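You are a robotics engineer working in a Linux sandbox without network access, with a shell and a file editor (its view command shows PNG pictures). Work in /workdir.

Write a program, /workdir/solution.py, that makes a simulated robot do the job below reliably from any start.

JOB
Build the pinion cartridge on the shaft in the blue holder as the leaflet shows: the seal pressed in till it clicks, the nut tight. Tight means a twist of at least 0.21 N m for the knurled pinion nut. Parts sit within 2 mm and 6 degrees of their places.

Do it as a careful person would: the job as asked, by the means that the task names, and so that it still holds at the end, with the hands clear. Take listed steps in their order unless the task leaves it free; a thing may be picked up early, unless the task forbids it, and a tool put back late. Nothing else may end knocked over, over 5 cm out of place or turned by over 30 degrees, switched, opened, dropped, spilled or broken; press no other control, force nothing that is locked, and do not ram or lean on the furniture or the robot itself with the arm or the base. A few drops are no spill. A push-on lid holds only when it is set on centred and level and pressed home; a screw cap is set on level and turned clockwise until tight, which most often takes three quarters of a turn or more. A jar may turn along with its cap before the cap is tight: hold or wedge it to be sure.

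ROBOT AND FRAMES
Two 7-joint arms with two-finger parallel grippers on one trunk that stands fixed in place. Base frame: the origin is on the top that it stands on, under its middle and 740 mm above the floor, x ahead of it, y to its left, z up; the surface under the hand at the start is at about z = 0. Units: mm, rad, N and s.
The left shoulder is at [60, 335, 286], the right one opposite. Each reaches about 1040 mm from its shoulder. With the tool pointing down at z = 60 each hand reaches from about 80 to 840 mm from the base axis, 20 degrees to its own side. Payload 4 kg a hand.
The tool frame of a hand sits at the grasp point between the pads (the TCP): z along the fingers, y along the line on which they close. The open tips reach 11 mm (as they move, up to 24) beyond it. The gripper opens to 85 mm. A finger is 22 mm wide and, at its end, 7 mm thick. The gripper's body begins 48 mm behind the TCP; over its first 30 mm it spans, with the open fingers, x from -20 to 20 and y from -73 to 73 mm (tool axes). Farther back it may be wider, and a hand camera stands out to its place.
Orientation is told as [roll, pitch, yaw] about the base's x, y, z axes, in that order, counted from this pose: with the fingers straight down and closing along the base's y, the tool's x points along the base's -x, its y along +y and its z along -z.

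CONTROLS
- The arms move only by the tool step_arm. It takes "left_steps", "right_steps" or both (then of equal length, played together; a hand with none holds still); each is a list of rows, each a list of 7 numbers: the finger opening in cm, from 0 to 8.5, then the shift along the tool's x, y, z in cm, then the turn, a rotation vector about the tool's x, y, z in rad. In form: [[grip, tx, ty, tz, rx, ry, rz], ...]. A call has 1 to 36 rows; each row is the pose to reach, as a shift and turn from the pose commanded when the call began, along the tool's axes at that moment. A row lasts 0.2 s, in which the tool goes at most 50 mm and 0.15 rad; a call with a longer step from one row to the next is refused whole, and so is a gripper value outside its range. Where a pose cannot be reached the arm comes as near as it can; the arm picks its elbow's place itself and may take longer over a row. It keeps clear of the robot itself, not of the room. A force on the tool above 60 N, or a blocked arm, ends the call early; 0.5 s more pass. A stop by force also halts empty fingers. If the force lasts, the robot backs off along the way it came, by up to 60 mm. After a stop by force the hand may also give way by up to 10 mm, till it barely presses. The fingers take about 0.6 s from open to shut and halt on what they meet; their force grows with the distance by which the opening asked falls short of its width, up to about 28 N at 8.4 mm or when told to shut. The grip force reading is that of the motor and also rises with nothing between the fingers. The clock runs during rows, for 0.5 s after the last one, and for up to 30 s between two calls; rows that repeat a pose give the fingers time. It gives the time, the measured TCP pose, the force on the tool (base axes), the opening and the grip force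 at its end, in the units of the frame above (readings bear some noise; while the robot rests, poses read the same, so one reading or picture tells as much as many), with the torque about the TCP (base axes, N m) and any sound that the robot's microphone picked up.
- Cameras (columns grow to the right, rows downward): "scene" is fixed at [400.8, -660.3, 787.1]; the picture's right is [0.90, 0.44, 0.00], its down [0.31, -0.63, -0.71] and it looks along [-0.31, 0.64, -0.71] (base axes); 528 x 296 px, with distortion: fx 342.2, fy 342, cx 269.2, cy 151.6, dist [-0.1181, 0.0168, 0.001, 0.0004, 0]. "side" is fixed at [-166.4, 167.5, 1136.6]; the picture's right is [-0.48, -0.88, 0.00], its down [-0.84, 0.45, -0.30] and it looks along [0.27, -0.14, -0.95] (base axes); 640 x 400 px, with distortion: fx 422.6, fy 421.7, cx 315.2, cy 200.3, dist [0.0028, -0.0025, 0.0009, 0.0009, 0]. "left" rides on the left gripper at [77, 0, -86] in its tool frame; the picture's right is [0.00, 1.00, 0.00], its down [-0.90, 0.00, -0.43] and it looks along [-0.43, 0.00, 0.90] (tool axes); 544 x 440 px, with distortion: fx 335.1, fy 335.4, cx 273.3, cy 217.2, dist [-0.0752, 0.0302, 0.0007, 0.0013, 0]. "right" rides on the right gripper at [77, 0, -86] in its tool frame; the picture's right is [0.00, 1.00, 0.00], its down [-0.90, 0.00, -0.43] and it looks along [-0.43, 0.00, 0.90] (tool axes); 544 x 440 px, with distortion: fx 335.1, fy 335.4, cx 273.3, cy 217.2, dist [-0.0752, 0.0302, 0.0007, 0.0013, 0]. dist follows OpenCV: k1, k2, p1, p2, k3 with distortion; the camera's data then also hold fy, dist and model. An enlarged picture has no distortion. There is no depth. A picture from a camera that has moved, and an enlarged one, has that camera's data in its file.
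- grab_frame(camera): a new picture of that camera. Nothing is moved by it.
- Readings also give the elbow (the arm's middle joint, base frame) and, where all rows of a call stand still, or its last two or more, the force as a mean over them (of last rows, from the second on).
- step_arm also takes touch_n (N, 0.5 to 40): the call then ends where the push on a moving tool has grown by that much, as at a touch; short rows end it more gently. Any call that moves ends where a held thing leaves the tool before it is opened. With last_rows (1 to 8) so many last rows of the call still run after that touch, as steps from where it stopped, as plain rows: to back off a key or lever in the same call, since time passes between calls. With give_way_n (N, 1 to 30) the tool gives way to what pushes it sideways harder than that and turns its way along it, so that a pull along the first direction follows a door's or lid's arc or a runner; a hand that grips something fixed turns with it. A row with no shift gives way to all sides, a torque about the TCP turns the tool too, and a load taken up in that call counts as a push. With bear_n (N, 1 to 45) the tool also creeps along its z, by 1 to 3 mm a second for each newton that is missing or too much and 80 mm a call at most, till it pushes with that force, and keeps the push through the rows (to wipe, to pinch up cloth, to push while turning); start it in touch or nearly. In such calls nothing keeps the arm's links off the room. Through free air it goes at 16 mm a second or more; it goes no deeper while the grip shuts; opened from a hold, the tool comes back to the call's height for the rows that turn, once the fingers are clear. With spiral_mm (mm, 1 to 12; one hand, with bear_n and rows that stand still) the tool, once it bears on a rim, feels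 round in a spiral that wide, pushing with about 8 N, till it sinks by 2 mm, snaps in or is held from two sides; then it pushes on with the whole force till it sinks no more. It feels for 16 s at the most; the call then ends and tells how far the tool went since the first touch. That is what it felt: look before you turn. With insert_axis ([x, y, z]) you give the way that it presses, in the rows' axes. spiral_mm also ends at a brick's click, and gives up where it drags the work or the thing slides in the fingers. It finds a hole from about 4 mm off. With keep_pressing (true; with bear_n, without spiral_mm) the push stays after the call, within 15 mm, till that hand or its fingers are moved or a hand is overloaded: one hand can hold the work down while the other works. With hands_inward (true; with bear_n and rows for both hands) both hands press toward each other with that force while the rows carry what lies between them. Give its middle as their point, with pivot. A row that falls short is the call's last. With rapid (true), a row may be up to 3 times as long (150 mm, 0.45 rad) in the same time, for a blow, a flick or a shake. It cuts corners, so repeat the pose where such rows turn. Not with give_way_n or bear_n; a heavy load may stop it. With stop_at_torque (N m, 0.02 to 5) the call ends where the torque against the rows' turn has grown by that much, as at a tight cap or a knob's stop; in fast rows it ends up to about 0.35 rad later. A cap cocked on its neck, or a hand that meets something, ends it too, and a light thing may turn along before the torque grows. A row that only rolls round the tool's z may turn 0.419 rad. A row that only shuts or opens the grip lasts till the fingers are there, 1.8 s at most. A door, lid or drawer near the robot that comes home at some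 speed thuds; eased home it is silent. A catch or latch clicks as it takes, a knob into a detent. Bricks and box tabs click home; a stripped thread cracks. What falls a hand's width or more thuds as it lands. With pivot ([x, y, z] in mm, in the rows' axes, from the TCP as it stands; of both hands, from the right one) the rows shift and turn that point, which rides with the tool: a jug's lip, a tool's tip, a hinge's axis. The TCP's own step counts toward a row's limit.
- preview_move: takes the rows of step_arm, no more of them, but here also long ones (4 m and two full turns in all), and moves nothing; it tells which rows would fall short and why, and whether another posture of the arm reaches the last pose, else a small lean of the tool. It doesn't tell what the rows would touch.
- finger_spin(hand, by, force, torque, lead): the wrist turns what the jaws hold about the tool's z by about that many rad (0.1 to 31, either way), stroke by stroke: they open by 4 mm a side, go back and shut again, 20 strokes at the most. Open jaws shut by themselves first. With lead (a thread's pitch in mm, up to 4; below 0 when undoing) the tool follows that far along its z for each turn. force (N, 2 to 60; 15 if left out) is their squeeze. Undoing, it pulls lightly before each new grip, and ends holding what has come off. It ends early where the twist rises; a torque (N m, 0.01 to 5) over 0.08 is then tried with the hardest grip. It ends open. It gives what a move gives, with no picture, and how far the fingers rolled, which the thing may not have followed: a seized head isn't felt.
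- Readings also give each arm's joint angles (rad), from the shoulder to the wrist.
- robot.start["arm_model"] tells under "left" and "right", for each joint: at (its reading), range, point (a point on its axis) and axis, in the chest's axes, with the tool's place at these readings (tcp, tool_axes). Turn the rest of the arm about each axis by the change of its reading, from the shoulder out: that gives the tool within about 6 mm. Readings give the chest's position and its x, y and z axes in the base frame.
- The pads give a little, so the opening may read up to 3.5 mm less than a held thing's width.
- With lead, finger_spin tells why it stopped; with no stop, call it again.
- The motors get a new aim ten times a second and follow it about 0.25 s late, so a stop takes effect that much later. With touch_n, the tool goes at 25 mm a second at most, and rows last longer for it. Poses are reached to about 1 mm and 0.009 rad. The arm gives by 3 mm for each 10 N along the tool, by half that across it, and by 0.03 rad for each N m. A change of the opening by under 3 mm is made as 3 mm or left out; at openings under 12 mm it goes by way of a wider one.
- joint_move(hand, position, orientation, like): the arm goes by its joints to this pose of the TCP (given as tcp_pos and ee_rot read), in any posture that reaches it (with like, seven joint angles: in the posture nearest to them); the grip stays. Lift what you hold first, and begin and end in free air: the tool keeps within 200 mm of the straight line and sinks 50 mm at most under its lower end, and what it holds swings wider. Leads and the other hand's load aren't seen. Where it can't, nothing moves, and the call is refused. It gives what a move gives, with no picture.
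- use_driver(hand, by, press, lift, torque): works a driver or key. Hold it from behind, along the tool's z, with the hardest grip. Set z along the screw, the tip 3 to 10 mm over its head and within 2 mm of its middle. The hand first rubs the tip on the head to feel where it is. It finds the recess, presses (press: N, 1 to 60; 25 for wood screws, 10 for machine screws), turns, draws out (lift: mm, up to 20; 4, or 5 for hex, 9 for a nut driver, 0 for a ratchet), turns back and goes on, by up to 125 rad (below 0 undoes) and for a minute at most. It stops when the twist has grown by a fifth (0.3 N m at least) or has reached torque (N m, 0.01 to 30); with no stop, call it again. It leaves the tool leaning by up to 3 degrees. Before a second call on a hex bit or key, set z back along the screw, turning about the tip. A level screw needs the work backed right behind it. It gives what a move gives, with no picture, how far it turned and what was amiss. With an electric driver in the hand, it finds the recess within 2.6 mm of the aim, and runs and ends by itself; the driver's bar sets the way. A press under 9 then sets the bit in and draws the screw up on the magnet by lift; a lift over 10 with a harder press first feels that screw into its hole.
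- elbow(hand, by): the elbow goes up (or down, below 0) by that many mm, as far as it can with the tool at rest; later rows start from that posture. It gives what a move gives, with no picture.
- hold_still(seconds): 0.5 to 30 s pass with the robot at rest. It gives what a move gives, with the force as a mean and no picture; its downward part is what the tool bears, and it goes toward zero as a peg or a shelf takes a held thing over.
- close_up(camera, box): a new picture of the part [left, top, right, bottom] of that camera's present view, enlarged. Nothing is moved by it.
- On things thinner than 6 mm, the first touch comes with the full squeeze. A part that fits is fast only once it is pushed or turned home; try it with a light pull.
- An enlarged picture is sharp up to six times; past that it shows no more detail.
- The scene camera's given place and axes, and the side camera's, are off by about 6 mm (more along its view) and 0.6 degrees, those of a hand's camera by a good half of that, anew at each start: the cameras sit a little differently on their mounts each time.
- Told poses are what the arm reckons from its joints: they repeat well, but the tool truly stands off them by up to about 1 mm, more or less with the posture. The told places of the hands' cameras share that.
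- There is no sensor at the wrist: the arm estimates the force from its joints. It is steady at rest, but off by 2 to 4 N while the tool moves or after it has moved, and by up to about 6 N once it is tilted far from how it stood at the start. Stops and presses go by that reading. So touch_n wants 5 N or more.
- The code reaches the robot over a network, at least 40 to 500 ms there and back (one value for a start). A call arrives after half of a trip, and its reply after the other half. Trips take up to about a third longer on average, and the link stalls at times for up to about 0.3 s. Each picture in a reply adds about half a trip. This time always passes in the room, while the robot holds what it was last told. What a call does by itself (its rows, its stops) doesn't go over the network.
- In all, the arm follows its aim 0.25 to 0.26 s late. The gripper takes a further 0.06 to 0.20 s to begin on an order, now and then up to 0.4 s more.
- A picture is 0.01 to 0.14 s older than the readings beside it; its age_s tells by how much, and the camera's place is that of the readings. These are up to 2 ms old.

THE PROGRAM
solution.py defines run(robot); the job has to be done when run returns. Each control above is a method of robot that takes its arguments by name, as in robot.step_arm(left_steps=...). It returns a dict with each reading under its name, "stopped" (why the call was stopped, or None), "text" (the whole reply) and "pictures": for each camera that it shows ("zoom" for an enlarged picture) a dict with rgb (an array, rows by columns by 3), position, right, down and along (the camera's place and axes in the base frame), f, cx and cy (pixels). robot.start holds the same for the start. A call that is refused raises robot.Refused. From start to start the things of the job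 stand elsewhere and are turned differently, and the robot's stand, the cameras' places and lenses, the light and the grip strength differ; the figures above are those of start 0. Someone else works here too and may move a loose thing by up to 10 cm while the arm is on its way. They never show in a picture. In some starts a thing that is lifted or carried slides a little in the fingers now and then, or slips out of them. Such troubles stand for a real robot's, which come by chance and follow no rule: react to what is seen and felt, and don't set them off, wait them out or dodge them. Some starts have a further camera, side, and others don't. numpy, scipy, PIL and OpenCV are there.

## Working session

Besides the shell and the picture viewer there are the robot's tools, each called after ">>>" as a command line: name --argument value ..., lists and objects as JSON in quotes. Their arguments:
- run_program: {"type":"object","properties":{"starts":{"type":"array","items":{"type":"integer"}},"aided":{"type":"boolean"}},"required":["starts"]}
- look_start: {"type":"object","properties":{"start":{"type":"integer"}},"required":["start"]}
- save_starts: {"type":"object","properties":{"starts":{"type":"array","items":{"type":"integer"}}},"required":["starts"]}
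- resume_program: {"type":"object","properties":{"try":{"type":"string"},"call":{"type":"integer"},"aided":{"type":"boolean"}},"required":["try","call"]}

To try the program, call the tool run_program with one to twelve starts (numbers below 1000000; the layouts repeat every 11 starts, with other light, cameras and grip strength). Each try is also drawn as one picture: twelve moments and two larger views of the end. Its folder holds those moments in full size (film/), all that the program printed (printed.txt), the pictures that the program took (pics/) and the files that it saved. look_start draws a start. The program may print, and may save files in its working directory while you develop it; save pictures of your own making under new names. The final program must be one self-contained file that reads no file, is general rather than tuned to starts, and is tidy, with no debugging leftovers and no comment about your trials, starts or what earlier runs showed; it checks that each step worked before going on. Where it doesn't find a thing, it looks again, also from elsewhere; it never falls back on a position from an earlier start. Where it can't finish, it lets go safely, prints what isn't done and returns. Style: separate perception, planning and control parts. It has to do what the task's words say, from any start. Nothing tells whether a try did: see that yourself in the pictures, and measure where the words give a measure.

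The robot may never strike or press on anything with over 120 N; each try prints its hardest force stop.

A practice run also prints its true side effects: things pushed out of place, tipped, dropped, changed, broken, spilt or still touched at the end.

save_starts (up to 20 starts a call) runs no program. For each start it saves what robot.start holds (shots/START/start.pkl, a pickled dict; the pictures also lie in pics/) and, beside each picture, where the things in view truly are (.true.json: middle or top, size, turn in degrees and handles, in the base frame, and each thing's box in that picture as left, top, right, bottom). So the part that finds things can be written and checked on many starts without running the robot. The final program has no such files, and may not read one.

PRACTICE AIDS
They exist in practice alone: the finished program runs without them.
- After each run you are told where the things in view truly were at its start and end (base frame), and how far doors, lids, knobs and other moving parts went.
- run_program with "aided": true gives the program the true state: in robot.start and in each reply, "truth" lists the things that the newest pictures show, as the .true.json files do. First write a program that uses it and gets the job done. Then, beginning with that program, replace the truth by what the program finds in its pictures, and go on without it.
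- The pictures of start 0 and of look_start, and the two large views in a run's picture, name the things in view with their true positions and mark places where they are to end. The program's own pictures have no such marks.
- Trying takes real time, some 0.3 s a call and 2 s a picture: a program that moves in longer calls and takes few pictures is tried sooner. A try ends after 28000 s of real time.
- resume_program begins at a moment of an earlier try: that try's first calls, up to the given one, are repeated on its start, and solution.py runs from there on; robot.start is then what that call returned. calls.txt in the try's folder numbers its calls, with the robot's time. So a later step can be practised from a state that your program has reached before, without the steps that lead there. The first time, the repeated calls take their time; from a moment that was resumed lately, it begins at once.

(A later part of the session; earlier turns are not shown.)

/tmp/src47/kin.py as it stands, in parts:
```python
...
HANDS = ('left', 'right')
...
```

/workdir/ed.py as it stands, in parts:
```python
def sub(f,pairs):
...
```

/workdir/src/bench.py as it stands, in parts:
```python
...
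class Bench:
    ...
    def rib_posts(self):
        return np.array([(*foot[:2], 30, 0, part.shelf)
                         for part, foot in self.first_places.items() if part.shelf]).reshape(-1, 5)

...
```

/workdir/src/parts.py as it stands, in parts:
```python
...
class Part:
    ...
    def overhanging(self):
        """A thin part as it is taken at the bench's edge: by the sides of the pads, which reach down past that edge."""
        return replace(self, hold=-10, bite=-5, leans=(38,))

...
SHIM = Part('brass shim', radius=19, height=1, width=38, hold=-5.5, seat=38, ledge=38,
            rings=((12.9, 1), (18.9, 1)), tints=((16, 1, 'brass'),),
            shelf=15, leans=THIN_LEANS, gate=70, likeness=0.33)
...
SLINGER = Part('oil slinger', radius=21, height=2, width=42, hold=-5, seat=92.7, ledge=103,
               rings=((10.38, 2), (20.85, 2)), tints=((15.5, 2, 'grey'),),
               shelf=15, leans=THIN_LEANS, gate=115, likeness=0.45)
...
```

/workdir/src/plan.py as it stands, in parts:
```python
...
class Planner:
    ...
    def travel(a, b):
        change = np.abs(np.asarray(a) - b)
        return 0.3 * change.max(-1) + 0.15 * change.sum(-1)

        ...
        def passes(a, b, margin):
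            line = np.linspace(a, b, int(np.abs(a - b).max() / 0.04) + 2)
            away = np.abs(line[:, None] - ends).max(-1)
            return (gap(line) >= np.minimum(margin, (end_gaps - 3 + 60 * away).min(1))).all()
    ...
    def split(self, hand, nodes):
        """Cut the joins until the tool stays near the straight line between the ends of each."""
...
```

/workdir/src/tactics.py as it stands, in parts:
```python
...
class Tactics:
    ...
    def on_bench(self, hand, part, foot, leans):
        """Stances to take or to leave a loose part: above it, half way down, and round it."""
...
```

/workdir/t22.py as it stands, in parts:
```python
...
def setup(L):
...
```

```bash
cd /workdir && cat src/control.py src/scout.py src/dbg.py
```

```text
from plan import *
from parts import *


TOUCH = 6.0


class Trouble(Exception):
    """A step did not work out; the caller may try it another way."""


class Refusal(Trouble):
    """The robot did not accept a call."""


class Dropped(Trouble):
    """The held part has left the fingers."""


class Arm:
    """Moves one hand in the base frame and keeps its latest readings."""

    def __init__(self, robot, planner, hand):
        self.robot, self.planner, self.hand = robot, planner, hand
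        self.reading = robot.start
        self.aim, self.aim_axes = self.tcp, self.axes
        self.opening = min(self.width, 85.0)
        self.part = None
        self.lean = 0.0
        self.sounds = ''

    @property
    def tcp(self):
        return np.array(self.reading[self.hand + '_tcp_pos'], float)

    @property
    def axes(self):
        return from_rpy(self.reading[self.hand + '_ee_rot'])

    @property
    def width(self):
        return self.reading[self.hand + '_gripper_width']

    @property
    def force(self):
        return np.array(self.reading[self.hand + '_ft_force'], float)

    def holds(self, part):
        """Whether something keeps the fingers from closing; a soft part lets them close, but not without force."""
        if part.soft:
            return self.reading[self.hand + '_grip_force'] > 0.9
        return self.width > part.width - part.squeeze + 4

    def call(self, control, **arguments):
        try:
            self.reading = getattr(self.robot, control)(**arguments)
        except self.robot.Refused as refusal:
            raise Refusal(f'{control} was refused: {refusal}') from None
        for hand in HANDS:
            self.planner.posture[hand] = np.array(self.reading[hand + '_joint angles'])
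        self.sounds += self.reading.get('heard') or ''
        stopped = self.reading['stopped']
        if self.part and ('left the tool' in (stopped or '') or not self.holds(self.part)):
            self.aim, self.aim_axes = self.tcp, self.axes
            raise Dropped(f'the {self.part.name} slipped out of the fingers')
        return stopped

    def rows(self, poses):
        back = self.aim_axes.T
        return [[float(v) for v in (self.opening / 10, *(back @ (tcp - self.aim) / 10), *rotvec(back @ axes))]
                for tcp, axes in poses]

    def follow(self, poses, **options):
        """Run through the poses, one a row; returns why it stopped early, or None."""
        stopped = self.call('step_arm', **{self.hand + '_steps': self.rows(poses)}, **options)
        if stopped or 'bear_n' in options or np.linalg.norm(self.tcp - poses[-1][0]) > 3:
            line = poses[-1][0] - self.aim
            line = unit(line) if np.linalg.norm(line) > 0.5 else UP
            reached = self.aim + line * (line @ (self.tcp - self.aim))
            self.aim = reached if np.linalg.norm(reached - self.tcp) < 1.5 else self.tcp
            if np.linalg.norm(rotvec(self.aim_axes.T @ self.axes)) > 0.015:
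                self.aim_axes = self.axes
        else:
            self.aim, self.aim_axes = poses[-1]
        return stopped

    def line(self, tcp, axes=None, speed=150.0, spin=0.6, eased=False):
        """Poses along the straight line to a pose, at speed mm/s and spin rad/s; eased, they start and end softly."""
        turn = np.zeros(3) if axes is None else rotvec(axes @ self.aim_axes.T)
        count = max(np.linalg.norm(tcp - self.aim) / speed, np.linalg.norm(turn) / spin) / 0.2
        shares = np.linspace(0, 1, int(np.clip(np.ceil(1.5 * count + 3 if eased else count), 1, 36)) + 1)[1:]
        return [(self.aim + (tcp - self.aim) * share, rot(turn * share) @ self.aim_axes)
                for share in (shares ** 2 * (3 - 2 * shares) if eased else shares)]

    def move(self, tcp, axes=None, speed=150.0, spin=0.6):
        """A straight move through free air."""
        stopped = self.follow(self.line(tcp, axes, speed, spin, eased=self.part is not None))
        if stopped or np.linalg.norm(self.tcp - tcp) > 6:
            raise Trouble(f'the {self.hand} hand did not get to its aim: {stopped}')

    def rise(self, height, speed=120.0):
        """Go straight up to this height, or as far as the arm can."""
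        for _ in range(3):
            poses = self.line(np.append(self.aim[:2], height), speed=speed, eased=self.part is not None)
            if height < self.aim[2] + 1 or not self.follow(poses):
                return

    def feel(self, tcp, speed=12.0):
        """Go slowly toward a point; returns whether something was touched on the way."""
        return self.follow(self.line(tcp, speed=speed), touch_n=TOUCH) is not None

    def wind(self, height, size):
        """Feel down to this height in small circles, so that a close fit finds its way before it catches."""
        shares, top = np.linspace(0, 1, 37)[1:], self.aim
        radii = size * np.minimum(1, 9 * np.minimum(shares, 1 - shares))
        angles = 9 * np.pi * shares
        shifts = np.stack([radii * np.cos(angles), radii * np.sin(angles), shares * (height - top[2])], 1)
        self.follow([(top + shift, self.aim_axes) for shift in shifts], touch_n=TOUCH)

    def bear(self, force, poses=None):
        """Push straight down with this force, while standing still or running through the poses."""
        self.follow(poses or [(self.aim, self.aim_axes)] * 8, bear_n=force, insert_axis=(-UP @ self.aim_axes).tolist())

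    def arc(self, centre, angles):
        """Poses turned by these angles about the upright through centre."""
        return [(centre + turn @ (self.aim - centre), turn @ self.aim_axes) for turn in rot(np.outer(angles, UP))]

    def stirring(self, centre, size, turn=0.0):
        """Poses that circle by up to size mm and rock about the upright through centre, and turn on by turn rad."""
        shares = np.linspace(0, 1, 17)[1:]
        angles = 2 * np.pi * shares
        shifts = size * np.sin(angles / 2)[:, None] * np.stack([np.cos(2 * angles), np.sin(2 * angles), 0 * angles], 1)
        poses = self.arc(centre, 0.13 * size * np.sin(angles) + turn * shares)
        return [(tcp + shift, axes) for (tcp, axes), shift in zip(poses, shifts)]

    def grip(self, opening):
        if abs(opening - self.opening) > 0.5:
            self.opening = float(np.clip(opening, 0, 85))
            self.follow([(self.aim, self.aim_axes)] * 2)

    def grasp(self, part, lean):
        """Close the fingers on a part, and check that they have it."""
        self.grip(part.width - part.squeeze)
        if not (self.holds(part) and (part.soft or -4 < self.width - part.width < 1.5)):
            raise Trouble(f'the fingers closed to {self.width:.0f} mm, which is not its width')
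        self.part, self.lean = part, lean

    def release(self):
        """Open the fingers just clear of the held part."""
        part, self.part = self.part, None
        self.grip(part.opening)

    def spin(self, angle, torque):
        """Turn a nut on with the wrist; returns how far the fingers rolled and whether the torque was reached."""
        stopped = self.call('finger_spin', hand=self.hand, by=angle, force=20, torque=torque, lead=NUT_PITCH) or ''
        self.aim, self.aim_axes, self.opening = self.tcp, self.axes, self.width
        return abs(self.reading['fingers rolled']), 'twist' in stopped

    def glide(self, posture):
        """Take the tool in rows along the path that it has when the joints go straight to this posture."""
        start = self.planner.posture[self.hand]
        path = np.linspace(start, posture, int(np.abs(posture - start).sum() / 0.045) + 2)
        poses = list(zip(*self.planner.arms[self.hand].forward(path)[2:]))
        for first in range(0, len(poses), 36):
            if self.follow(poses[first:first + 36]) or np.linalg.norm(self.tcp - poses[:first + 36][-1][0]) > 6:
                raise Trouble(f'the {self.hand} arm fell short on its way')

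    def swing(self, posture):
        """Go by the joints to this posture; close by the robot's own body, where that is refused, go in rows."""
        _, _, tcp, axes = self.planner.arms[self.hand].forward(posture)
        try:
            stopped = self.call('joint_move', hand=self.hand, position=tcp[0].tolist(),
                                orientation=to_rpy(axes[0]).tolist(), like=posture.tolist())
        except Refusal:
            if (posture * self.planner.posture[self.hand])[1::4].min() < 0.03:
                raise
            return self.glide(posture)
        self.aim, self.aim_axes = (self.tcp, self.axes) if stopped else (tcp[0], axes[0])
        if stopped or np.linalg.norm(self.tcp - tcp[0]) > 6:
            raise Trouble(f'the {self.hand} arm was stopped on its way: {stopped}')

    def travel(self, posture):
        """Find a clear way to the posture and take it."""
        planner = self.planner
        if np.abs(posture - planner.posture[self.hand]).max() < 0.004:
            return
        shape = hand_balls(self.width, self.part and (self.part.radius, max(self.part.hold, 0)))
        legs = planner.route(self.hand, posture, shape, np.vstack([planner.things, planner.tower]))
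        if legs is None:
            raise Trouble(f'no clear way for the {self.hand} arm')
        for leg in legs:
            self.swing(leg)
from control import *
from vision import *
from tactics import *


class Scout:
    """Takes the hands, and with them the cameras, to where they are needed."""

    def __init__(self, robot, planner, arms, bench, tactics):
        self.robot, self.planner, self.arms, self.bench, self.tactics = robot, planner, arms, bench, tactics
        self.mounts = {}

    def go(self, arm, postures):
        """Take the arm to the first of these postures, after moving the other one out of the way of all."""
        idle = self.arms[HANDS[arm.hand == 'left']]
        way = np.linspace(self.planner.posture[arm.hand], postures[0], 5)
        for rest in self.planner.rests(idle.hand, np.vstack([way[1:], postures]))[:4]:
            with suppress(Trouble):
                idle.travel(rest)
                break
        arm.travel(postures[0])

    def take(self, stances, opening=None):
        """Go to the start of the best stance to which there is a way; returns its arm and the stance."""
        for _ in range(min(len(stances), 5)):
            stance = min(stances, key=self.planner.effort)
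            arm = self.arms[stance.hand]
            try:
                arm.grip(arm.opening if opening is None else opening)
                self.go(arm, stance.postures)
                return arm, stance
            except Dropped:
                raise
            except Trouble:
                log('take failed', sys.exc_info()[1], stance.postures[0])  # dbg
                self.planner.missed.append(stance.postures[0])
        raise Trouble('no arm can get there')

    def reach(self, stances, opening):
        """Like take, for an empty hand, whose camera is calibrated first if need be."""
        if stances and stances[0].hand not in self.mounts:
            self.calibrate(stances[0].hand)
        return self.take(stances, opening)

    def look(self, arm, point=None, radius=None):
        """A picture from the resting hand; enlarged about a point if one is given."""
        arm.call('hold_still', seconds=0.5)
        return self.picture(arm, point, radius)

    def picture(self, arm, point=None, radius=None):
        pose = camera_pose(arm.tcp, arm.axes, self.mounts.get(arm.hand, np.zeros(6)))
        if point is None:
            return View(self.robot.grab_frame(camera=arm.hand)['pictures'][arm.hand], pose)
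        whole = View(self.robot.start['pictures'][arm.hand], pose)
        size = np.array(whole.rgb.shape[1::-1])
        half = size / 2 * np.clip(2 * radius * whole.scale(point) / size[1], 1 / 6, 0.99)
        middle = np.clip(whole.project(point), half, size - half)
        box = [int(round(v)) for v in (*(middle - half), *(middle + half))]
        return View(self.robot.close_up(camera=arm.hand, box=box)['pictures']['zoom'], pose)

    def outlooks(self, hand):
        """Random postures from which the hand's camera looks down on the bench, with the camera's poses."""
        planner, kin, count = self.planner, self.planner.arms[hand], 1500
        draw = planner.random.uniform
        tcp = draw((*planner.room[0], 235), (*planner.room[1], 310), (count, 3))
        axes = rot(draw(-np.pi, np.pi, (count, 1)) * UP) @ TOOL_DOWN @ rot(draw(0.15, 0.7, (count, 1)) * [0, 1, 0])
        reach = np.linalg.norm(tcp - kin.hand * axes[:, :, 2] - kin.shoulder, axis=1)
        q = kin.seeds(tcp, axes, *np.zeros((2, count)))[(reach > 250) & (reach < 710)]
        q = q[kin.slack(q) > 0.15]
        q = q[planner.gap(hand, q, hand_balls(85), np.vstack([planner.things, planner.tower]), table=True) > 30]
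        _, _, tcp, axes = kin.forward(q)
        return q, tcp + axes @ CAMERA_PLACE, axes @ CAMERA_AXES

    def chances(self, eyes, cameras, spots, hand=None):
        """The chance that a thing at each spot is made out from each camera pose; with hand, past the robot too."""
        rays = spots - eyes[:, None]
        x, y, z = np.moveaxis(rays @ cameras, -1, 0)
        framed = (np.abs(x) < 0.72 * z) & (y > -0.56 * z) & ((y < 0.08 * z) | (y < 0.42 * z) & (np.abs(x) < 0.22 * z))
        chance = framed * np.interp(-unit(rays)[..., 2], np.cos(np.radians([48, 38, 24])), [0, 0.5, 0.92])
        if hand:
            idle = HANDS[hand == 'left']
            bodies = np.vstack([self.planner.body(idle, self.planner.posture[idle]), MAST_BALLS])
            posts = np.vstack([self.planner.fixed_posts, self.planner.tower])
            for eye, row in zip(eyes, chance):
                line = eye + np.linspace(0.1, 0.97, 12)[:, None] * (spots[row > 0] - eye)[:, None]
                row[row > 0] *= np.minimum(post_gap(line, posts).min((1, 2)), ball_gap(line, bodies).min((1, 2))) > 15
        return chance

    def next_outlook(self, spots, weights):
        """Move one of the cameras to where it stands to find the most for the way; returns its arm."""
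        planner, options = self.planner, []
        for hand in HANDS:
            q, eyes, cameras = self.outlooks(hand)
            way = 1.5 + planner.travel(q, planner.posture[hand])
            best = np.argsort(-(self.chances(eyes, cameras, spots) @ weights) / way)[:40]
            gains = self.chances(eyes[best], cameras[best], spots, hand) @ weights / way[best]
            options += [(gain, hand, posture) for gain, posture in zip(gains, q[best])]
        for _, hand, posture in sorted(options, key=lambda option: -option[0])[:10]:
            with suppress(Trouble):
                self.arms[hand].grip(85)
                self.go(self.arms[hand], posture[None])
                return self.arms[hand]
        raise Trouble('there is no place to look from')

    def scan(self, arm, view, parts):
        """Take a close look at whatever in the view may be one of these parts, and note where they lie."""
        bench, tried = self.bench, []
        for near in candidates(view, bench.ways_to_lie(parts)):
            known = tried + list(bench.places.values())
            if any(np.hypot(*(near - foot)[:2]) < 22 for foot in known) or not bench.may_hold_part(near):
                continue
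            tried.append(near)
            part, foot, score = recognise(self.picture(arm, near + 15 * UP, 48), near, bench.ways_to_lie(LEAFLET_ORDER))
            if score > (0.85 if part in bench.places else 0.52) and part not in bench.fitted:
                fallen = part in bench.first_places and foot[2] < part.shelf / 2
                bench.note(part, view.level(foot, 0.0 if fallen else part.shelf))
            if all(part in bench.places for part in parts):
                return

    def search(self, parts, views=12):
        """Look over the bench, from one place after another, till the holder and these parts are found."""
        bench = self.bench
        spots = np.mgrid[-150:520:30, -900:901:30, 10:11].reshape(3, -1).T.astype(float)
        spots = spots[post_gap(spots, self.planner.fixed_posts).min(1) > 15]
        unseen = np.ones(len(spots))
        for _ in range(views):
            missing = [part for part in parts if part not in bench.places]
            if bench.tip is not None and not missing:
                return
            weights = unseen * bench.likelihood(spots, missing)
            wanted = weights > 0.02 * weights.max()
            arm = self.next_outlook(spots[wanted], weights[wanted])
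            view = self.look(arm)
            holder = find_holder(view) if bench.tip is None else None
            log('survey', arm.hand, view.eye, holder)  # dbg
            if holder:
                bench.note_holder(*holder)
            self.scan(arm, view, missing)
            unseen *= 1 - self.chances(view.eye[None], view.axes[None], spots, arm.hand)[0]

    def calibrate(self, hand):
        """Learn how the hand's camera sits, from several views of the shaft's tip, if that is within its reach."""
        stances = self.tactics.round_tip(hand)
        if not stances:
            return
        arm, stance = self.take(stances, 85)
        tip, shots = self.bench.tip, []
        for k, (tcp, axes) in enumerate(zip(stance.points, stance.turns)):
            arm.move(tcp, axes)
            if k == 2:
                continue
            view = self.look(arm, tip, 18 if shots else 30)
            seen = locate(view, TIP_RINGS[:1], tip, 8 if shots else 16, (-5, 0, 5), rise=10)
            log('calib', seen.foot, seen.match)  # dbg
            if seen.match > 0.7:
                tip = seen.foot
                shots.append((arm.tcp, arm.axes, (seen.foot - view.eye) @ view.axes))
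        mount, tip, agreeing = fit_mount(shots) if shots else (None, None, 0)
        log('calibrated', hand, len(shots), mount, tip, agreeing)  # dbg
        if agreeing < 5:
            raise Trouble("the shaft's tip did not show clearly")
        self.mounts[hand] = mount
        self.bench.tip = np.append(tip[:2], SHAFT_TOP)
        self.bench.update()
import pickle
import time
import re
import os
import sys
import traceback
from control import *
LOG = open('log.txt', 'a', buffering=1)
RESUME = None
NAMES = dict(zip(LEAFLET_ORDER, ['brass depth shim', 'large bearing cone', 'large bearing cup', 'black spacer sleeve', 'red bearing cage', 'small bearing cup', 'small bearing cone', 'black oil slinger', 'green oil seal', 'splined drive flange', 'pinion washer', 'knurled pinion nut']))


def log(*a):
    print(*[np.round(x, 3 if x.size == 6 else 2).tolist() if isinstance(x, np.ndarray) else (round(float(x), 3) if isinstance(x, (float, np.floating)) else x) for x in a], file=LOG)


def caller_tag():
    f, names, part = sys._getframe(2), [], None
    while f:
        if f.f_code.co_name not in ('picture', 'look'):
            names.append(f.f_code.co_name)
        if part is None and f.f_code.co_name != 'scan' and isinstance(f.f_locals.get('part'), Part):
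            part = f.f_locals['part']
        f = f.f_back
    return names[0] + (' ' + part.name if part else '')


class Spy:
    """Logs every call."""
    def __init__(self, robot):
        self.r, self.start, self.Refused, self.truth, self.n, self.last = robot, robot.start, robot.Refused, {}, 0, robot.start
        self.note(robot.start)

    def note(self, r):
        for t in r.get('truth') or []:
            self.truth[t['name']] = t

    def __getattr__(self, name):
        def f(**k):
            self.n += 1
            try:
                r = getattr(self.r, name)(**k)
            except self.Refused as e:
                log(self.n, name, 'REFUSED', e)
                raise
            self.note(r)
            if 'left_tcp_pos' in r:
                self.last = r
                h = k.get('hand') or ('left' if 'left_steps' in k else 'right')
                o = {a: b for a, b in k.items() if not a.endswith('_steps') and a not in ('hand', 'position', 'orientation', 'like')}
                snd = [l for l in r['text'].split('\n') if not re.match(r'(left|right|time_s|chest|truth)', l)]
                log('  ', self.n, name, h, o or '', 't', r['time_s'], r[h + '_tcp_pos'], r[h + '_ee_rot'], 'F', r[h + '_ft_force'], 'w', r[h + '_gripper_width'], r[h + '_grip_force'], ' | '.join(snd)[:400])
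            else:
                tag = caller_tag()
                for cam, p in r.get('pictures', {}).items():
                    p = dict(p, tag=tag, camera=k['camera'], truth=r.get('truth'), reading={a: b for a, b in self.last.items() if a.startswith(('left', 'right', 'time'))})
                    p['rgb'] = None
                    pickle.dump(p, open(f'v{self.n:03d}.pkl', 'wb'))
                    t = [t for t in r.get('truth') or [] for q, n in NAMES.items() if n == t['name'] and tag.endswith(' ' + q.name)]
                    log('  ', self.n, name, k, tag)
                    if t:
                        log('    truth', self.n, [t[0][a] for a in ('centre', 'yaw', 'tilt', 'foot_top_z')])
            return r
        return f


def spy(robot):
    if RESUME:
        ck = pickle.load(open(RESUME, 'rb'))
        robot.start = {**ck['start'], **{k: v for k, v in robot.start.items() if k != 'pictures'}}
    return Spy(robot)


def checkpoint(job, robot, steps):
    b = job.bench
    named = lambda d: {p.name: f for p, f in d.items()}
    k = 16 - len(steps)
    pickle.dump(dict(n=robot.n, left=len(steps) - 1, start=robot.start, tip=b.tip, mouth=b.mouth, phase=b.phase, hy=b.holder_yaw, places=named(b.places), first=named(b.first_places), last=named(b.last_places), fitted=[p.name for p in b.fitted], mounts=job.scout.mounts, room=job.planner.room, strip=job.planner.strip), open(f'ck_{k}.pk', 'wb'))
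    log('===== DONE', steps[0][0], 'ck', k, 'call', robot.n, 't', robot.last['time_s'], 'cpu', round(time.process_time()))


def resume(job, robot, steps):
    if not RESUME:
        return steps
    ck, b, pl = pickle.load(open(RESUME, 'rb')), job.bench, job.planner
    robot.n = ck['n']
    by = {p.name: p for p in LEAFLET_ORDER}
    b.tip, b.phase, b.holder_yaw = ck['tip'], ck['phase'], ck['hy']
    b.places, b.first_places, b.last_places = ({by[n]: f for n, f in ck[k].items()} for k in ('places', 'first', 'last'))
    b.mouth = ck.get('mouth', b.mouth)
    b.fitted = [by[n] for n in ck['fitted']]
    b.close_survey()
    job.scout.mounts, pl.room, pl.strip, pl.floor = ck['mounts'], ck['room'], ck['strip'], 0
    b.update()
    return steps[-ck['left']:]


def nut_truth(job):
    r = job.scout.robot
    if not r.truth:
        return ''
    r.grab_frame(camera=min(job.arms.values(), key=lambda a: np.linalg.norm(a.tcp - job.bench.tip)).hand)
    return [r.truth[n][k] for n, k in ((NAMES[NUT], 'yaw'), (NAMES[NUT], 'foot_top_z'), ('pinion shaft', 'yaw'))]
```

```bash
cd /workdir && for d in runs/047_* runs/048_* runs/049_*; do echo "== $d"; cat $d/printed.txt | head -20; done; grep -l "slipped" runs/*/printed.txt | while read f; do echo "$f: $(grep slipped $f | sed 's/.*: the //; s/ slipped.*//' | tr '\n' ',')"; done
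```

```text
== runs/047_start1001
The cartridge is built.
== runs/047_start1002
Trying to fit the nut: the nut slipped out of the fingers.
The cartridge is built.
== runs/047_start1003
Trying to fit the large bearing cone: the fingers closed to 42 mm, which is not its width.
Trying to fit the bearing cage: it could not be centred on the shaft.
Trying to fit the small bearing cup: it does not lie in its place.
Trying to fit the oil seal: it is no longer where it was.
The cartridge is built.
== runs/047_start1004
Trying to fit the large bearing cone: it does not sit in the fingers as it should.
The cartridge is built.
== runs/047_start1005
Trying to fit the brass shim: the brass shim slipped out of the fingers.
Trying to fit the brass shim: no arm can get there.
Trying to fit the brass shim: no arm can get there.
Trying to fit the brass shim: no arm can get there.
Trying to fit the brass shim: no arm can get there.
Trying to fit the brass shim: no arm can get there.
Trying to fit the brass shim: no arm can get there.
Trying to fit the brass shim: no arm can get there.
Not done: fit the brass shim, fit the large bearing cone, fit the large bearing cup, fit the spacer sleeve, fit the bearing cage, fit the small bearing cup, fit the small bearing cone, fit the oil slinger, fit the oil seal, press the seal in, fit the drive flange, fit the washer, fit the nut, tighten the nut.
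== runs/047_start1006
Trying to fit the large bearing cone: it is no longer where it was.
Trying to fit the large bearing cone: the large bearing cone slipped out of the fingers.
Trying to fit the large bearing cone: the large bearing cone slipped out of the fingers.
Trying to fit the large bearing cone: no arm can get there.
Trying to fit the large bearing cone: no arm can get there.
Trying to fit the large bearing cone: no arm can get there.
Trying to fit the large bearing cone: no arm can get there.
Trying to fit the large bearing cone: no arm can get there.
Not done: fit the large bearing cone, fit the large bearing cup, fit the spacer sleeve, fit the bearing cage, fit the small bearing cup, fit the small bearing cone, fit the oil slinger, fit the oil seal, press the seal in, fit the drive flange, fit the washer, fit the nut, tighten the nut.
== runs/047_start1007
Trying to fit the small bearing cone: it could not be centred on the shaft.
The cartridge is built.
== runs/047_start1008
The cartridge is built.
== runs/047_start1009
Trying to fit the bearing cage: it could not be centred on the shaft.
The cartridge is built.
== runs/047_start1010
Trying to fit the large bearing cone: the fingers closed to 42 mm, which is not its width.
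Trying to fit the large bearing cone: the fingers closed to 42 mm, which is not its width.
Trying to fit the large bearing cone: the large bearing cone slipped out of the fingers.
Trying to fit the small bearing cone: it is no longer where it was.
The cartridge is built.
== runs/047_start1011
Trying to fit the drive flange: it could not be centred on the shaft.
The cartridge is built.
== runs/047_start1012
The cartridge is built.
== runs/048_start1003
Trying to fit the large bearing cone: the fingers closed to 42 mm, which is not its width.
The cartridge is built.
== runs/048_start1004
Trying to fit the large bearing cone: it is no longer where it was.
The cartridge is built.
== runs/048_start1005
The cartridge is built.
== runs/048_start1010
Trying to fit the large bearing cone: the fingers closed to 42 mm, which is not its width.
Trying to fit the large bearing cone: the fingers closed to 42 mm, which is not its width.
Trying to fit the large bearing cone: the large bearing cone slipped out of the fingers.
The cartridge is built.
== runs/049_start1010
extra 0 the fingers closed to 42 mm, which is not its width
extra 1 w 49.2 49.2 shift 1.18 z -0.38 tilt [0.1 0.1] 0.91
extra 2 w 49.2 49.2 shift 0.87 z -0.34 tilt [0.  0.1] 0.91
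extra 3 w 49.2 49.2 shift -0.04 z -0.33 tilt [0.2 0.1] 0.94
extra 4 w 49.2 49.2 shift 0.4 z -0.32 tilt [0.2 0.2] 0.94
extra 5 w 49.2 49.2 shift 0.87 z -0.34 tilt [0.2 0.1] 0.95
extra 6 w 49.2 49.2 shift 0.55 z -0.25 tilt [0.1 0.1] 0.92
extra -1 w 49.2 49.2 shift 0.76 z -0.27 tilt [0.  0.2] 0.93
extra 1 w 49.2 49.2 shift 0.58 z -0.33 tilt [0.1 0.1] 0.92
extra 2 w 49.2 49.2 shift 1.15 z -0.32 tilt [0.1 0. ] 0.93
extra 3 w 49.2 49.2 shift 1.05 z -0.25 tilt [0.2 0.1] 0.94
extra 4 w 49.2 49.2 shift 0.81 z -0.35 tilt [0.1 0.1] 0.94
runs/028_start112/printed.txt: large bearing cone,large bearing cone,large bearing cone,large bearing cone,large bearing cone,large bearing cone,large bearing cone,
runs/028_start114/printed.txt: large bearing cone,
runs/028_start116/printed.txt: large bearing cone,large bearing cone,large bearing cone,
runs/035_start122/printed.txt: brass shim,
runs/035_start125/printed.txt: large bearing cone,drive flange,
runs/039_start132/printed.txt: large bearing cone,
runs/039_start136/printed.txt: large bearing cone,large bearing cone,large bearing cone,large bearing cone,large bearing cone,large bearing cone,large bearing cone,
runs/039_start137/printed.txt: large bearing cone,large bearing cone,large bearing cone,large bearing cone,large bearing cone,large bearing cone,large bearing cone,
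runs/039_start139/printed.txt: nut,
runs/039_start140/printed.txt: nut,
runs/039_start141/printed.txt: drive flange,
runs/039_start142/printed.txt: large bearing cup,
runs/045_start129/printed.txt: bearing cage,bearing cage,bearing cage,
runs/046_start150/printed.txt: large bearing cone,large bearing cone,oil seal,
runs/046_start152/printed.txt: bearing cage,bearing cage,bearing cage,bearing cage,
runs/046_start153/printed.txt: large bearing cone,
runs/046_start155/printed.txt: nut,
runs/047_start1002/printed.txt: nut,
runs/047_start1005/printed.txt: brass shim,
runs/047_start1006/printed.txt: large bearing cone,large bearing cone,
runs/047_start1010/printed.txt: large bearing cone,
runs/048_start1010/printed.txt: large bearing cone,
```

```bash
cd /workdir && cat t60.py t22.py src/exp20.py; nproc
```

```text
from t22 import *
import cv2
from multiprocessing import Pool
def one(L):
    rng=np.random.default_rng(L); out=[]; im=np.full((700,1000,3),255,np.uint8)
    for trial in range(4):
        pl,b,t=setup(L); part=(SHIM,SLINGER)[trial%2]
        px=lambda p:(int(500-(p[1]-b.tip[1])),int(350-(p[0]-b.tip[0])))
        for q in LEAFLET_ORDER[:LEAFLET_ORDER.index(part)]: b.forget(q); b.fitted.append(q)
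        b.update()
        while True:
            foot=(b.first_places[part]+rng.random()*(b.axis-b.first_places[part])+rng.normal(0,45,3))*[1,1,0]
            if post_gap(foot+UP,b.all_posts(without=part)).min()>part.radius: break
        b.note(part,foot); t0=time.time()
        if trial==0:
            for p in b.all_posts(): cv2.circle(im,px(p),int(p[2]),(120,120,120),1)
        st=t.feel_for_edge(part,{'left','right'})
        if not st: out.append('noedge'); continue
        felt=min(st,key=pl.effort); lane=felt.points[0][1]; t1=time.time()-t0
        b.edge=b.tip[0]+240*b.outward; res='loop'; cv2.line(im,px((b.edge,-2000)),px((b.edge,2000)),(0,0,0))
        col=((0,160,255),(255,0,0))[trial%2]
        for k in range(25):
            foot=b.places[part]; inside=(b.edge-foot[0])*b.outward; cv2.circle(im,px(foot),int(part.radius),col,1)
            if inside<2.8 and abs(foot[1]-lane)<15:
                res='ok' if t.at_edge(felt.hand,part.overhanging(),foot) else 'nogrip'; break
            if inside<40 and abs(foot[1]-lane)<15:
                stop=b.by_edge(foot[1],1.4); stances=t.stroke(part,stop,[felt.hand],[felt.yaw])
            else:
                options=((stop,t.stroke(part,stop,HANDS)) for stop in b.strokes(part,b.by_edge(lane,25))[1])
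                stop,stances=next((o for o in options if o[1]),(None,[]))
            if not stances: res='stuck'; cv2.circle(im,px(foot),6,(0,0,255),-1); break
            b.note(part,foot+0.87*(stop-foot) if np.linalg.norm(stop-foot)>5 else stop)
        out.append(f'{res}{k}{felt.hand[0]}({t1:.0f}s,{time.time()-t0:.0f}s)')
    cv2.putText(im,str(L),(10,40),0,1.2,(0,0,0),2)
    print(L,*out,flush=True); return im
if __name__=='__main__':
    from mont import mont
    mont(Pool(2).map(one,range(11),1),3,size=(600,420),bgr=True)
import sys,pickle,time,json,glob; sys.path.insert(0,'src')
from tactics import *
NAMES = dict(zip(LEAFLET_ORDER, ['brass depth shim', 'large bearing cone', 'large bearing cup', 'black spacer sleeve', 'red bearing cage', 'small bearing cup', 'small bearing cone', 'black oil slinger', 'green oil seal', 'splined drive flange', 'pinion washer', 'knurled pinion nut']))
SH={9:(170,30),0:(180,-30),1:(180,-430),2:(120,-20),3:(170,30),4:(180,-330),5:(120,30),6:(120,30),8:(120,30),7:(170,-20),10:(170,-20)}
def setup(L):
    T={}
    for s in (L,L+11,L+22):
        for f in glob.glob(f'shots/{s}/pics/*.true.json'):
            for t in json.load(open(f))['things']: T.setdefault(t['name'],t)
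    pl=Planner(pickle.load(open(f'shots/{L}/start.pkl','rb'))); b=Bench(pl); t=Tactics(pl,b)
    b.note_holder(np.array(T['pinion shaft']['centre'][:2] if 'pinion shaft' in T else SH[L],float),0.)
    for p,n in NAMES.items():
        if n in T: b.note(p,np.append(T[n]['centre'][:2],p.shelf))
    b.close_survey()
    return pl,b,t
if __name__=='__main__':
  for L in range(11):
    pl,b,t=setup(L); out=[]; t0=time.time()
    for p in LEAFLET_ORDER:
        if p not in b.places: out.append('?'); continue
        st=t.carry(p,b.places[p],{'left'}); tag=''
        if not st:
            st,spot=t.relay(p,{'left'}); tag='R' if st else 'NONE'
            if st:
                s=min(t.carry(p,spot,{'left'}),key=pl.effort); tag+='(%s%d)'%(s.hand[0],round(np.degrees(s.lean)))
        if st:
            s=min(st,key=pl.effort); tag+='%s%d:%.1f'%(s.hand[0],round(np.degrees(s.lean)),s.cost)
        out.append(tag); b.forget(p); b.fitted.append(p); b.update()
    print(L,b.tip[:2],*out,'%.0fs'%(time.time()-t0))
from job import *
EDGE = 360.0


def slide(job, arm, part, d, y):
    b, T = job.bench, job.scout.robot.truth
    for _ in range(5):
        foot = b.places[part]
        if abs(foot[0] - EDGE + d) < 0.6:
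            return
        goal = np.array([EDGE - d if foot[0] > EDGE - 15 else EDGE - 6, y, 0])
        corners = np.array([foot + 40 * UP, foot, goal, goal + 40 * UP]) + part.height * UP - (2, 0, 0)
        arm, stance = job.scout.take(job.tactics.cornered(arm.hand, corners, [np.pi], LOOK_LEANS, 27, b.all_posts(without=part)), 27)
        arm.move(stance.points[1] + 6 * UP)
        arm.feel(stance.points[1] - 4 * UP)
        for _ in range(4):
            view, seen = job.sight_loose(arm, part, 14)
            left = goal - b.places[part]
            print('  left', left.round(1), end='')
            if abs(left[0]) < 0.4:
                break
            arm.bear(6, arm.line(arm.aim + left * [1, 0, 0], speed=20, eased=True))
            b.note(part, goal)
        arm.move(arm.aim + 40 * UP, speed=60)
        job.sight_loose(arm, part, 14)
        print(' now', b.places[part].round(1), T[NAMES[part]]['centre'], T[NAMES[part]]['tilt'])


def run(robot):
    robot = spy(robot)
    job = Job(robot)
    resume(job, robot, list(job.steps()))
    b, pl, T = job.bench, job.planner, robot.truth
    pl.strip[1] = 450
    for part, y in ((SHIM, -130), (SLINGER, -70)):
        arm, _ = job.fetch(part)
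        spot = np.array([335., y, 0])
        job.set_down(arm, spot + 8 * UP)
        b.note(part, spot)
        for d, lean in ((1.5, 30), (1.5, 2), (1.5, 45), (3, 2), (3, 45)):
            try:
                slide(job, arm, part, d, y)
                foot, lean = b.places[part], np.radians(lean)
                axes = rot(np.pi * UP) @ TOOL_DOWN @ rot([0, lean, 0])
                tcp = np.array([EDGE + 0.3, foot[1], 0]) + 11 * axes[:, 0] - (tip_reach(part.width) - 7) * axes[:, 2]
                arm.grip(part.opening)
                arm.move(tcp + 40 * UP + (4, 0, 0), axes)
                arm.move(tcp + (4, 0, 0), speed=40)
                touched = arm.feel(tcp - (3, 0, 0), speed=5)
                off = arm.tcp - tcp
                arm.grip(part.width - 18)
                w = arm.width
                arm.move(arm.aim + 30 * UP + (2, 0, 0), speed=30)
                arm.call('hold_still', seconds=3)
                robot.grab_frame(camera=arm.hand)
                print(part.name, 'd', round(EDGE - foot[0], 1), 'lean', round(np.degrees(lean)), touched, off.round(1), 'w', w, arm.width, T[NAMES[part]]['centre'], T[NAMES[part]]['tilt'])
                if T[NAMES[part]]['centre'][2] < -20:
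                    break
                if T[NAMES[part]]['centre'][2] > 10:
                    arm.move(arm.aim - (25, 0, 0))
                    arm.move(arm.aim - 22 * UP)
                    arm.grip(part.opening)
                    arm.move(arm.aim + 30 * UP)
                    robot.grab_frame(camera=arm.hand)
                arm.grip(part.opening)
                b.note(part, np.array([*T[NAMES[part]]['centre'][:2], 0.]))
            except Trouble as t:
                print(t)
                break
2
```

```bash
cd /workdir && cat ed.py && cp -r src old/src_052 && python3 - <<'EOF'
from ed import sub
sub('plan',[
("""@dataclass
class Stance:""",'''def checked_chain(lengths, passes):
    """The shortest chain from node 0 to node 1 whose joins all pass, or None; a join is tested when it is wanted."""
    checked = set()
    for _ in range(400):
        total, before = dijkstra(lengths, indices=0, return_predecessors=True)
        if np.isinf(total[1]):
            break
        chain = [1]
        while chain[0]:
            chain.insert(0, before[chain[0]])
        for a, b in zip(chain, chain[1:]):
            if (a, b) not in checked and not passes(a, b):
                lengths[a, b] = lengths[b, a] = np.inf
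                break
            checked.add((a, b))
        else:
            return chain
    return None


@dataclass
class Stance:'''),
("""            lengths, checked = self.travel(nodes[:, None], nodes) + 0.2, set()
            for _ in range(400):
                total, before = dijkstra(lengths, indices=0, return_predecessors=True)
                if np.isinf(total[1]):
                    break
                chain = [1]
                while chain[0]:
                    chain.insert(0, before[chain[0]])
                for a, b in zip(chain, chain[1:]):
                    if (a, b) not in checked and not passes(nodes[a], nodes[b], margin):
                        lengths[a, b] = lengths[b, a] = np.inf
                        break
                    checked.add((a, b))
                else:
                    return self.split(hand, nodes[chain])
""","""            lengths = self.travel(nodes[:, None], nodes) + 0.2
            chain = checked_chain(lengths, lambda a, b: passes(nodes[a], nodes[b], margin))
            if chain:
                return self.split(hand, nodes[chain])
""")])
EOF
python3 - <<'EOF'
import sys; sys.path.insert(0,'/workdir')
import os; os.chdir('/workdir')
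from t22 import *
for L in range(11):
    pl,b,t=setup(L)
    true=b.tip[0]+240*b.outward
    out=[]
    for p in (SHIM,SLINGER):
        out.append([h[0] for h in HANDS if t.on_bench(h,p.overhanging(),b.first_places[p],np.radians([38]))])
    print(L,b.outward,'guess-true (outward)',round((b.edge-true)*b.outward), 'ribs', b.rib_posts()[:,:2].round().tolist(), out)
EOF
```

```text
def sub(f,pairs):
    t=open('/workdir/src/%s.py'%f).read()
    for a,b in pairs:
        if isinstance(a,tuple):
            i=t.index(a[0]); j=t.index(a[1],i) if a[1] else len(t)
            t=t[:i]+b+t[j:]
        else:
            assert t.count(a)==1,(f,a,t.count(a))
            t=t.replace(a,b)
    open('/workdir/src/%s.py'%f,'w').write(t)
0 -1.0 guess-true (outward) -13 ribs [[57.0, 237.0], [45.0, 176.0], [33.0, 119.0]] [['l', 'r'], ['l', 'r']]
1 -1.0 guess-true (outward) 16 ribs [[33.0, -110.0], [49.0, -170.0]] [['l', 'r'], ['l', 'r']]
2 1.0 guess-true (outward) 35 ribs [[223.0, -292.0], [233.0, -230.0], [241.0, -173.0]] [['l', 'r'], ['l', 'r']]
3 1.0 guess-true (outward) 0 ribs [[315.0, -193.0], [323.0, -131.0], [330.0, -74.0]] [['l', 'r'], ['l', 'r']]
4 -1.0 guess-true (outward) 9 ribs [[57.0, -105.0], [59.0, -167.0], [61.0, -225.0]] [['l', 'r'], ['l', 'r']]
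5 1.0 guess-true (outward) -10 ribs [[246.0, -166.0], [234.0, -106.0], [224.0, -49.0]] [['l', 'r'], ['l', 'r']]
6 1.0 guess-true (outward) 11 ribs [[274.0, -258.0], [283.0, -196.0], [291.0, -139.0]] [['l', 'r'], ['l', 'r']]
7 1.0 guess-true (outward) 19 ribs [[341.0, -322.0], [345.0, -260.0], [349.0, -202.0]] [['l', 'r'], ['l', 'r']]
8 1.0 guess-true (outward) 35 ribs [[294.0, -203.0], [298.0, -142.0], [302.0, -84.0]] [['l', 'r'], ['l', 'r']]
9 1.0 guess-true (outward) -36 ribs [[266.0, -231.0], [281.0, -171.0], [294.0, -114.0]] [['l', 'r'], ['l', 'r']]
10 1.0 guess-true (outward) 23 ribs [[319.0, -270.0], [336.0, -211.0], [353.0, -155.0]] [['l', 'r'], ['l', 'r']]
```

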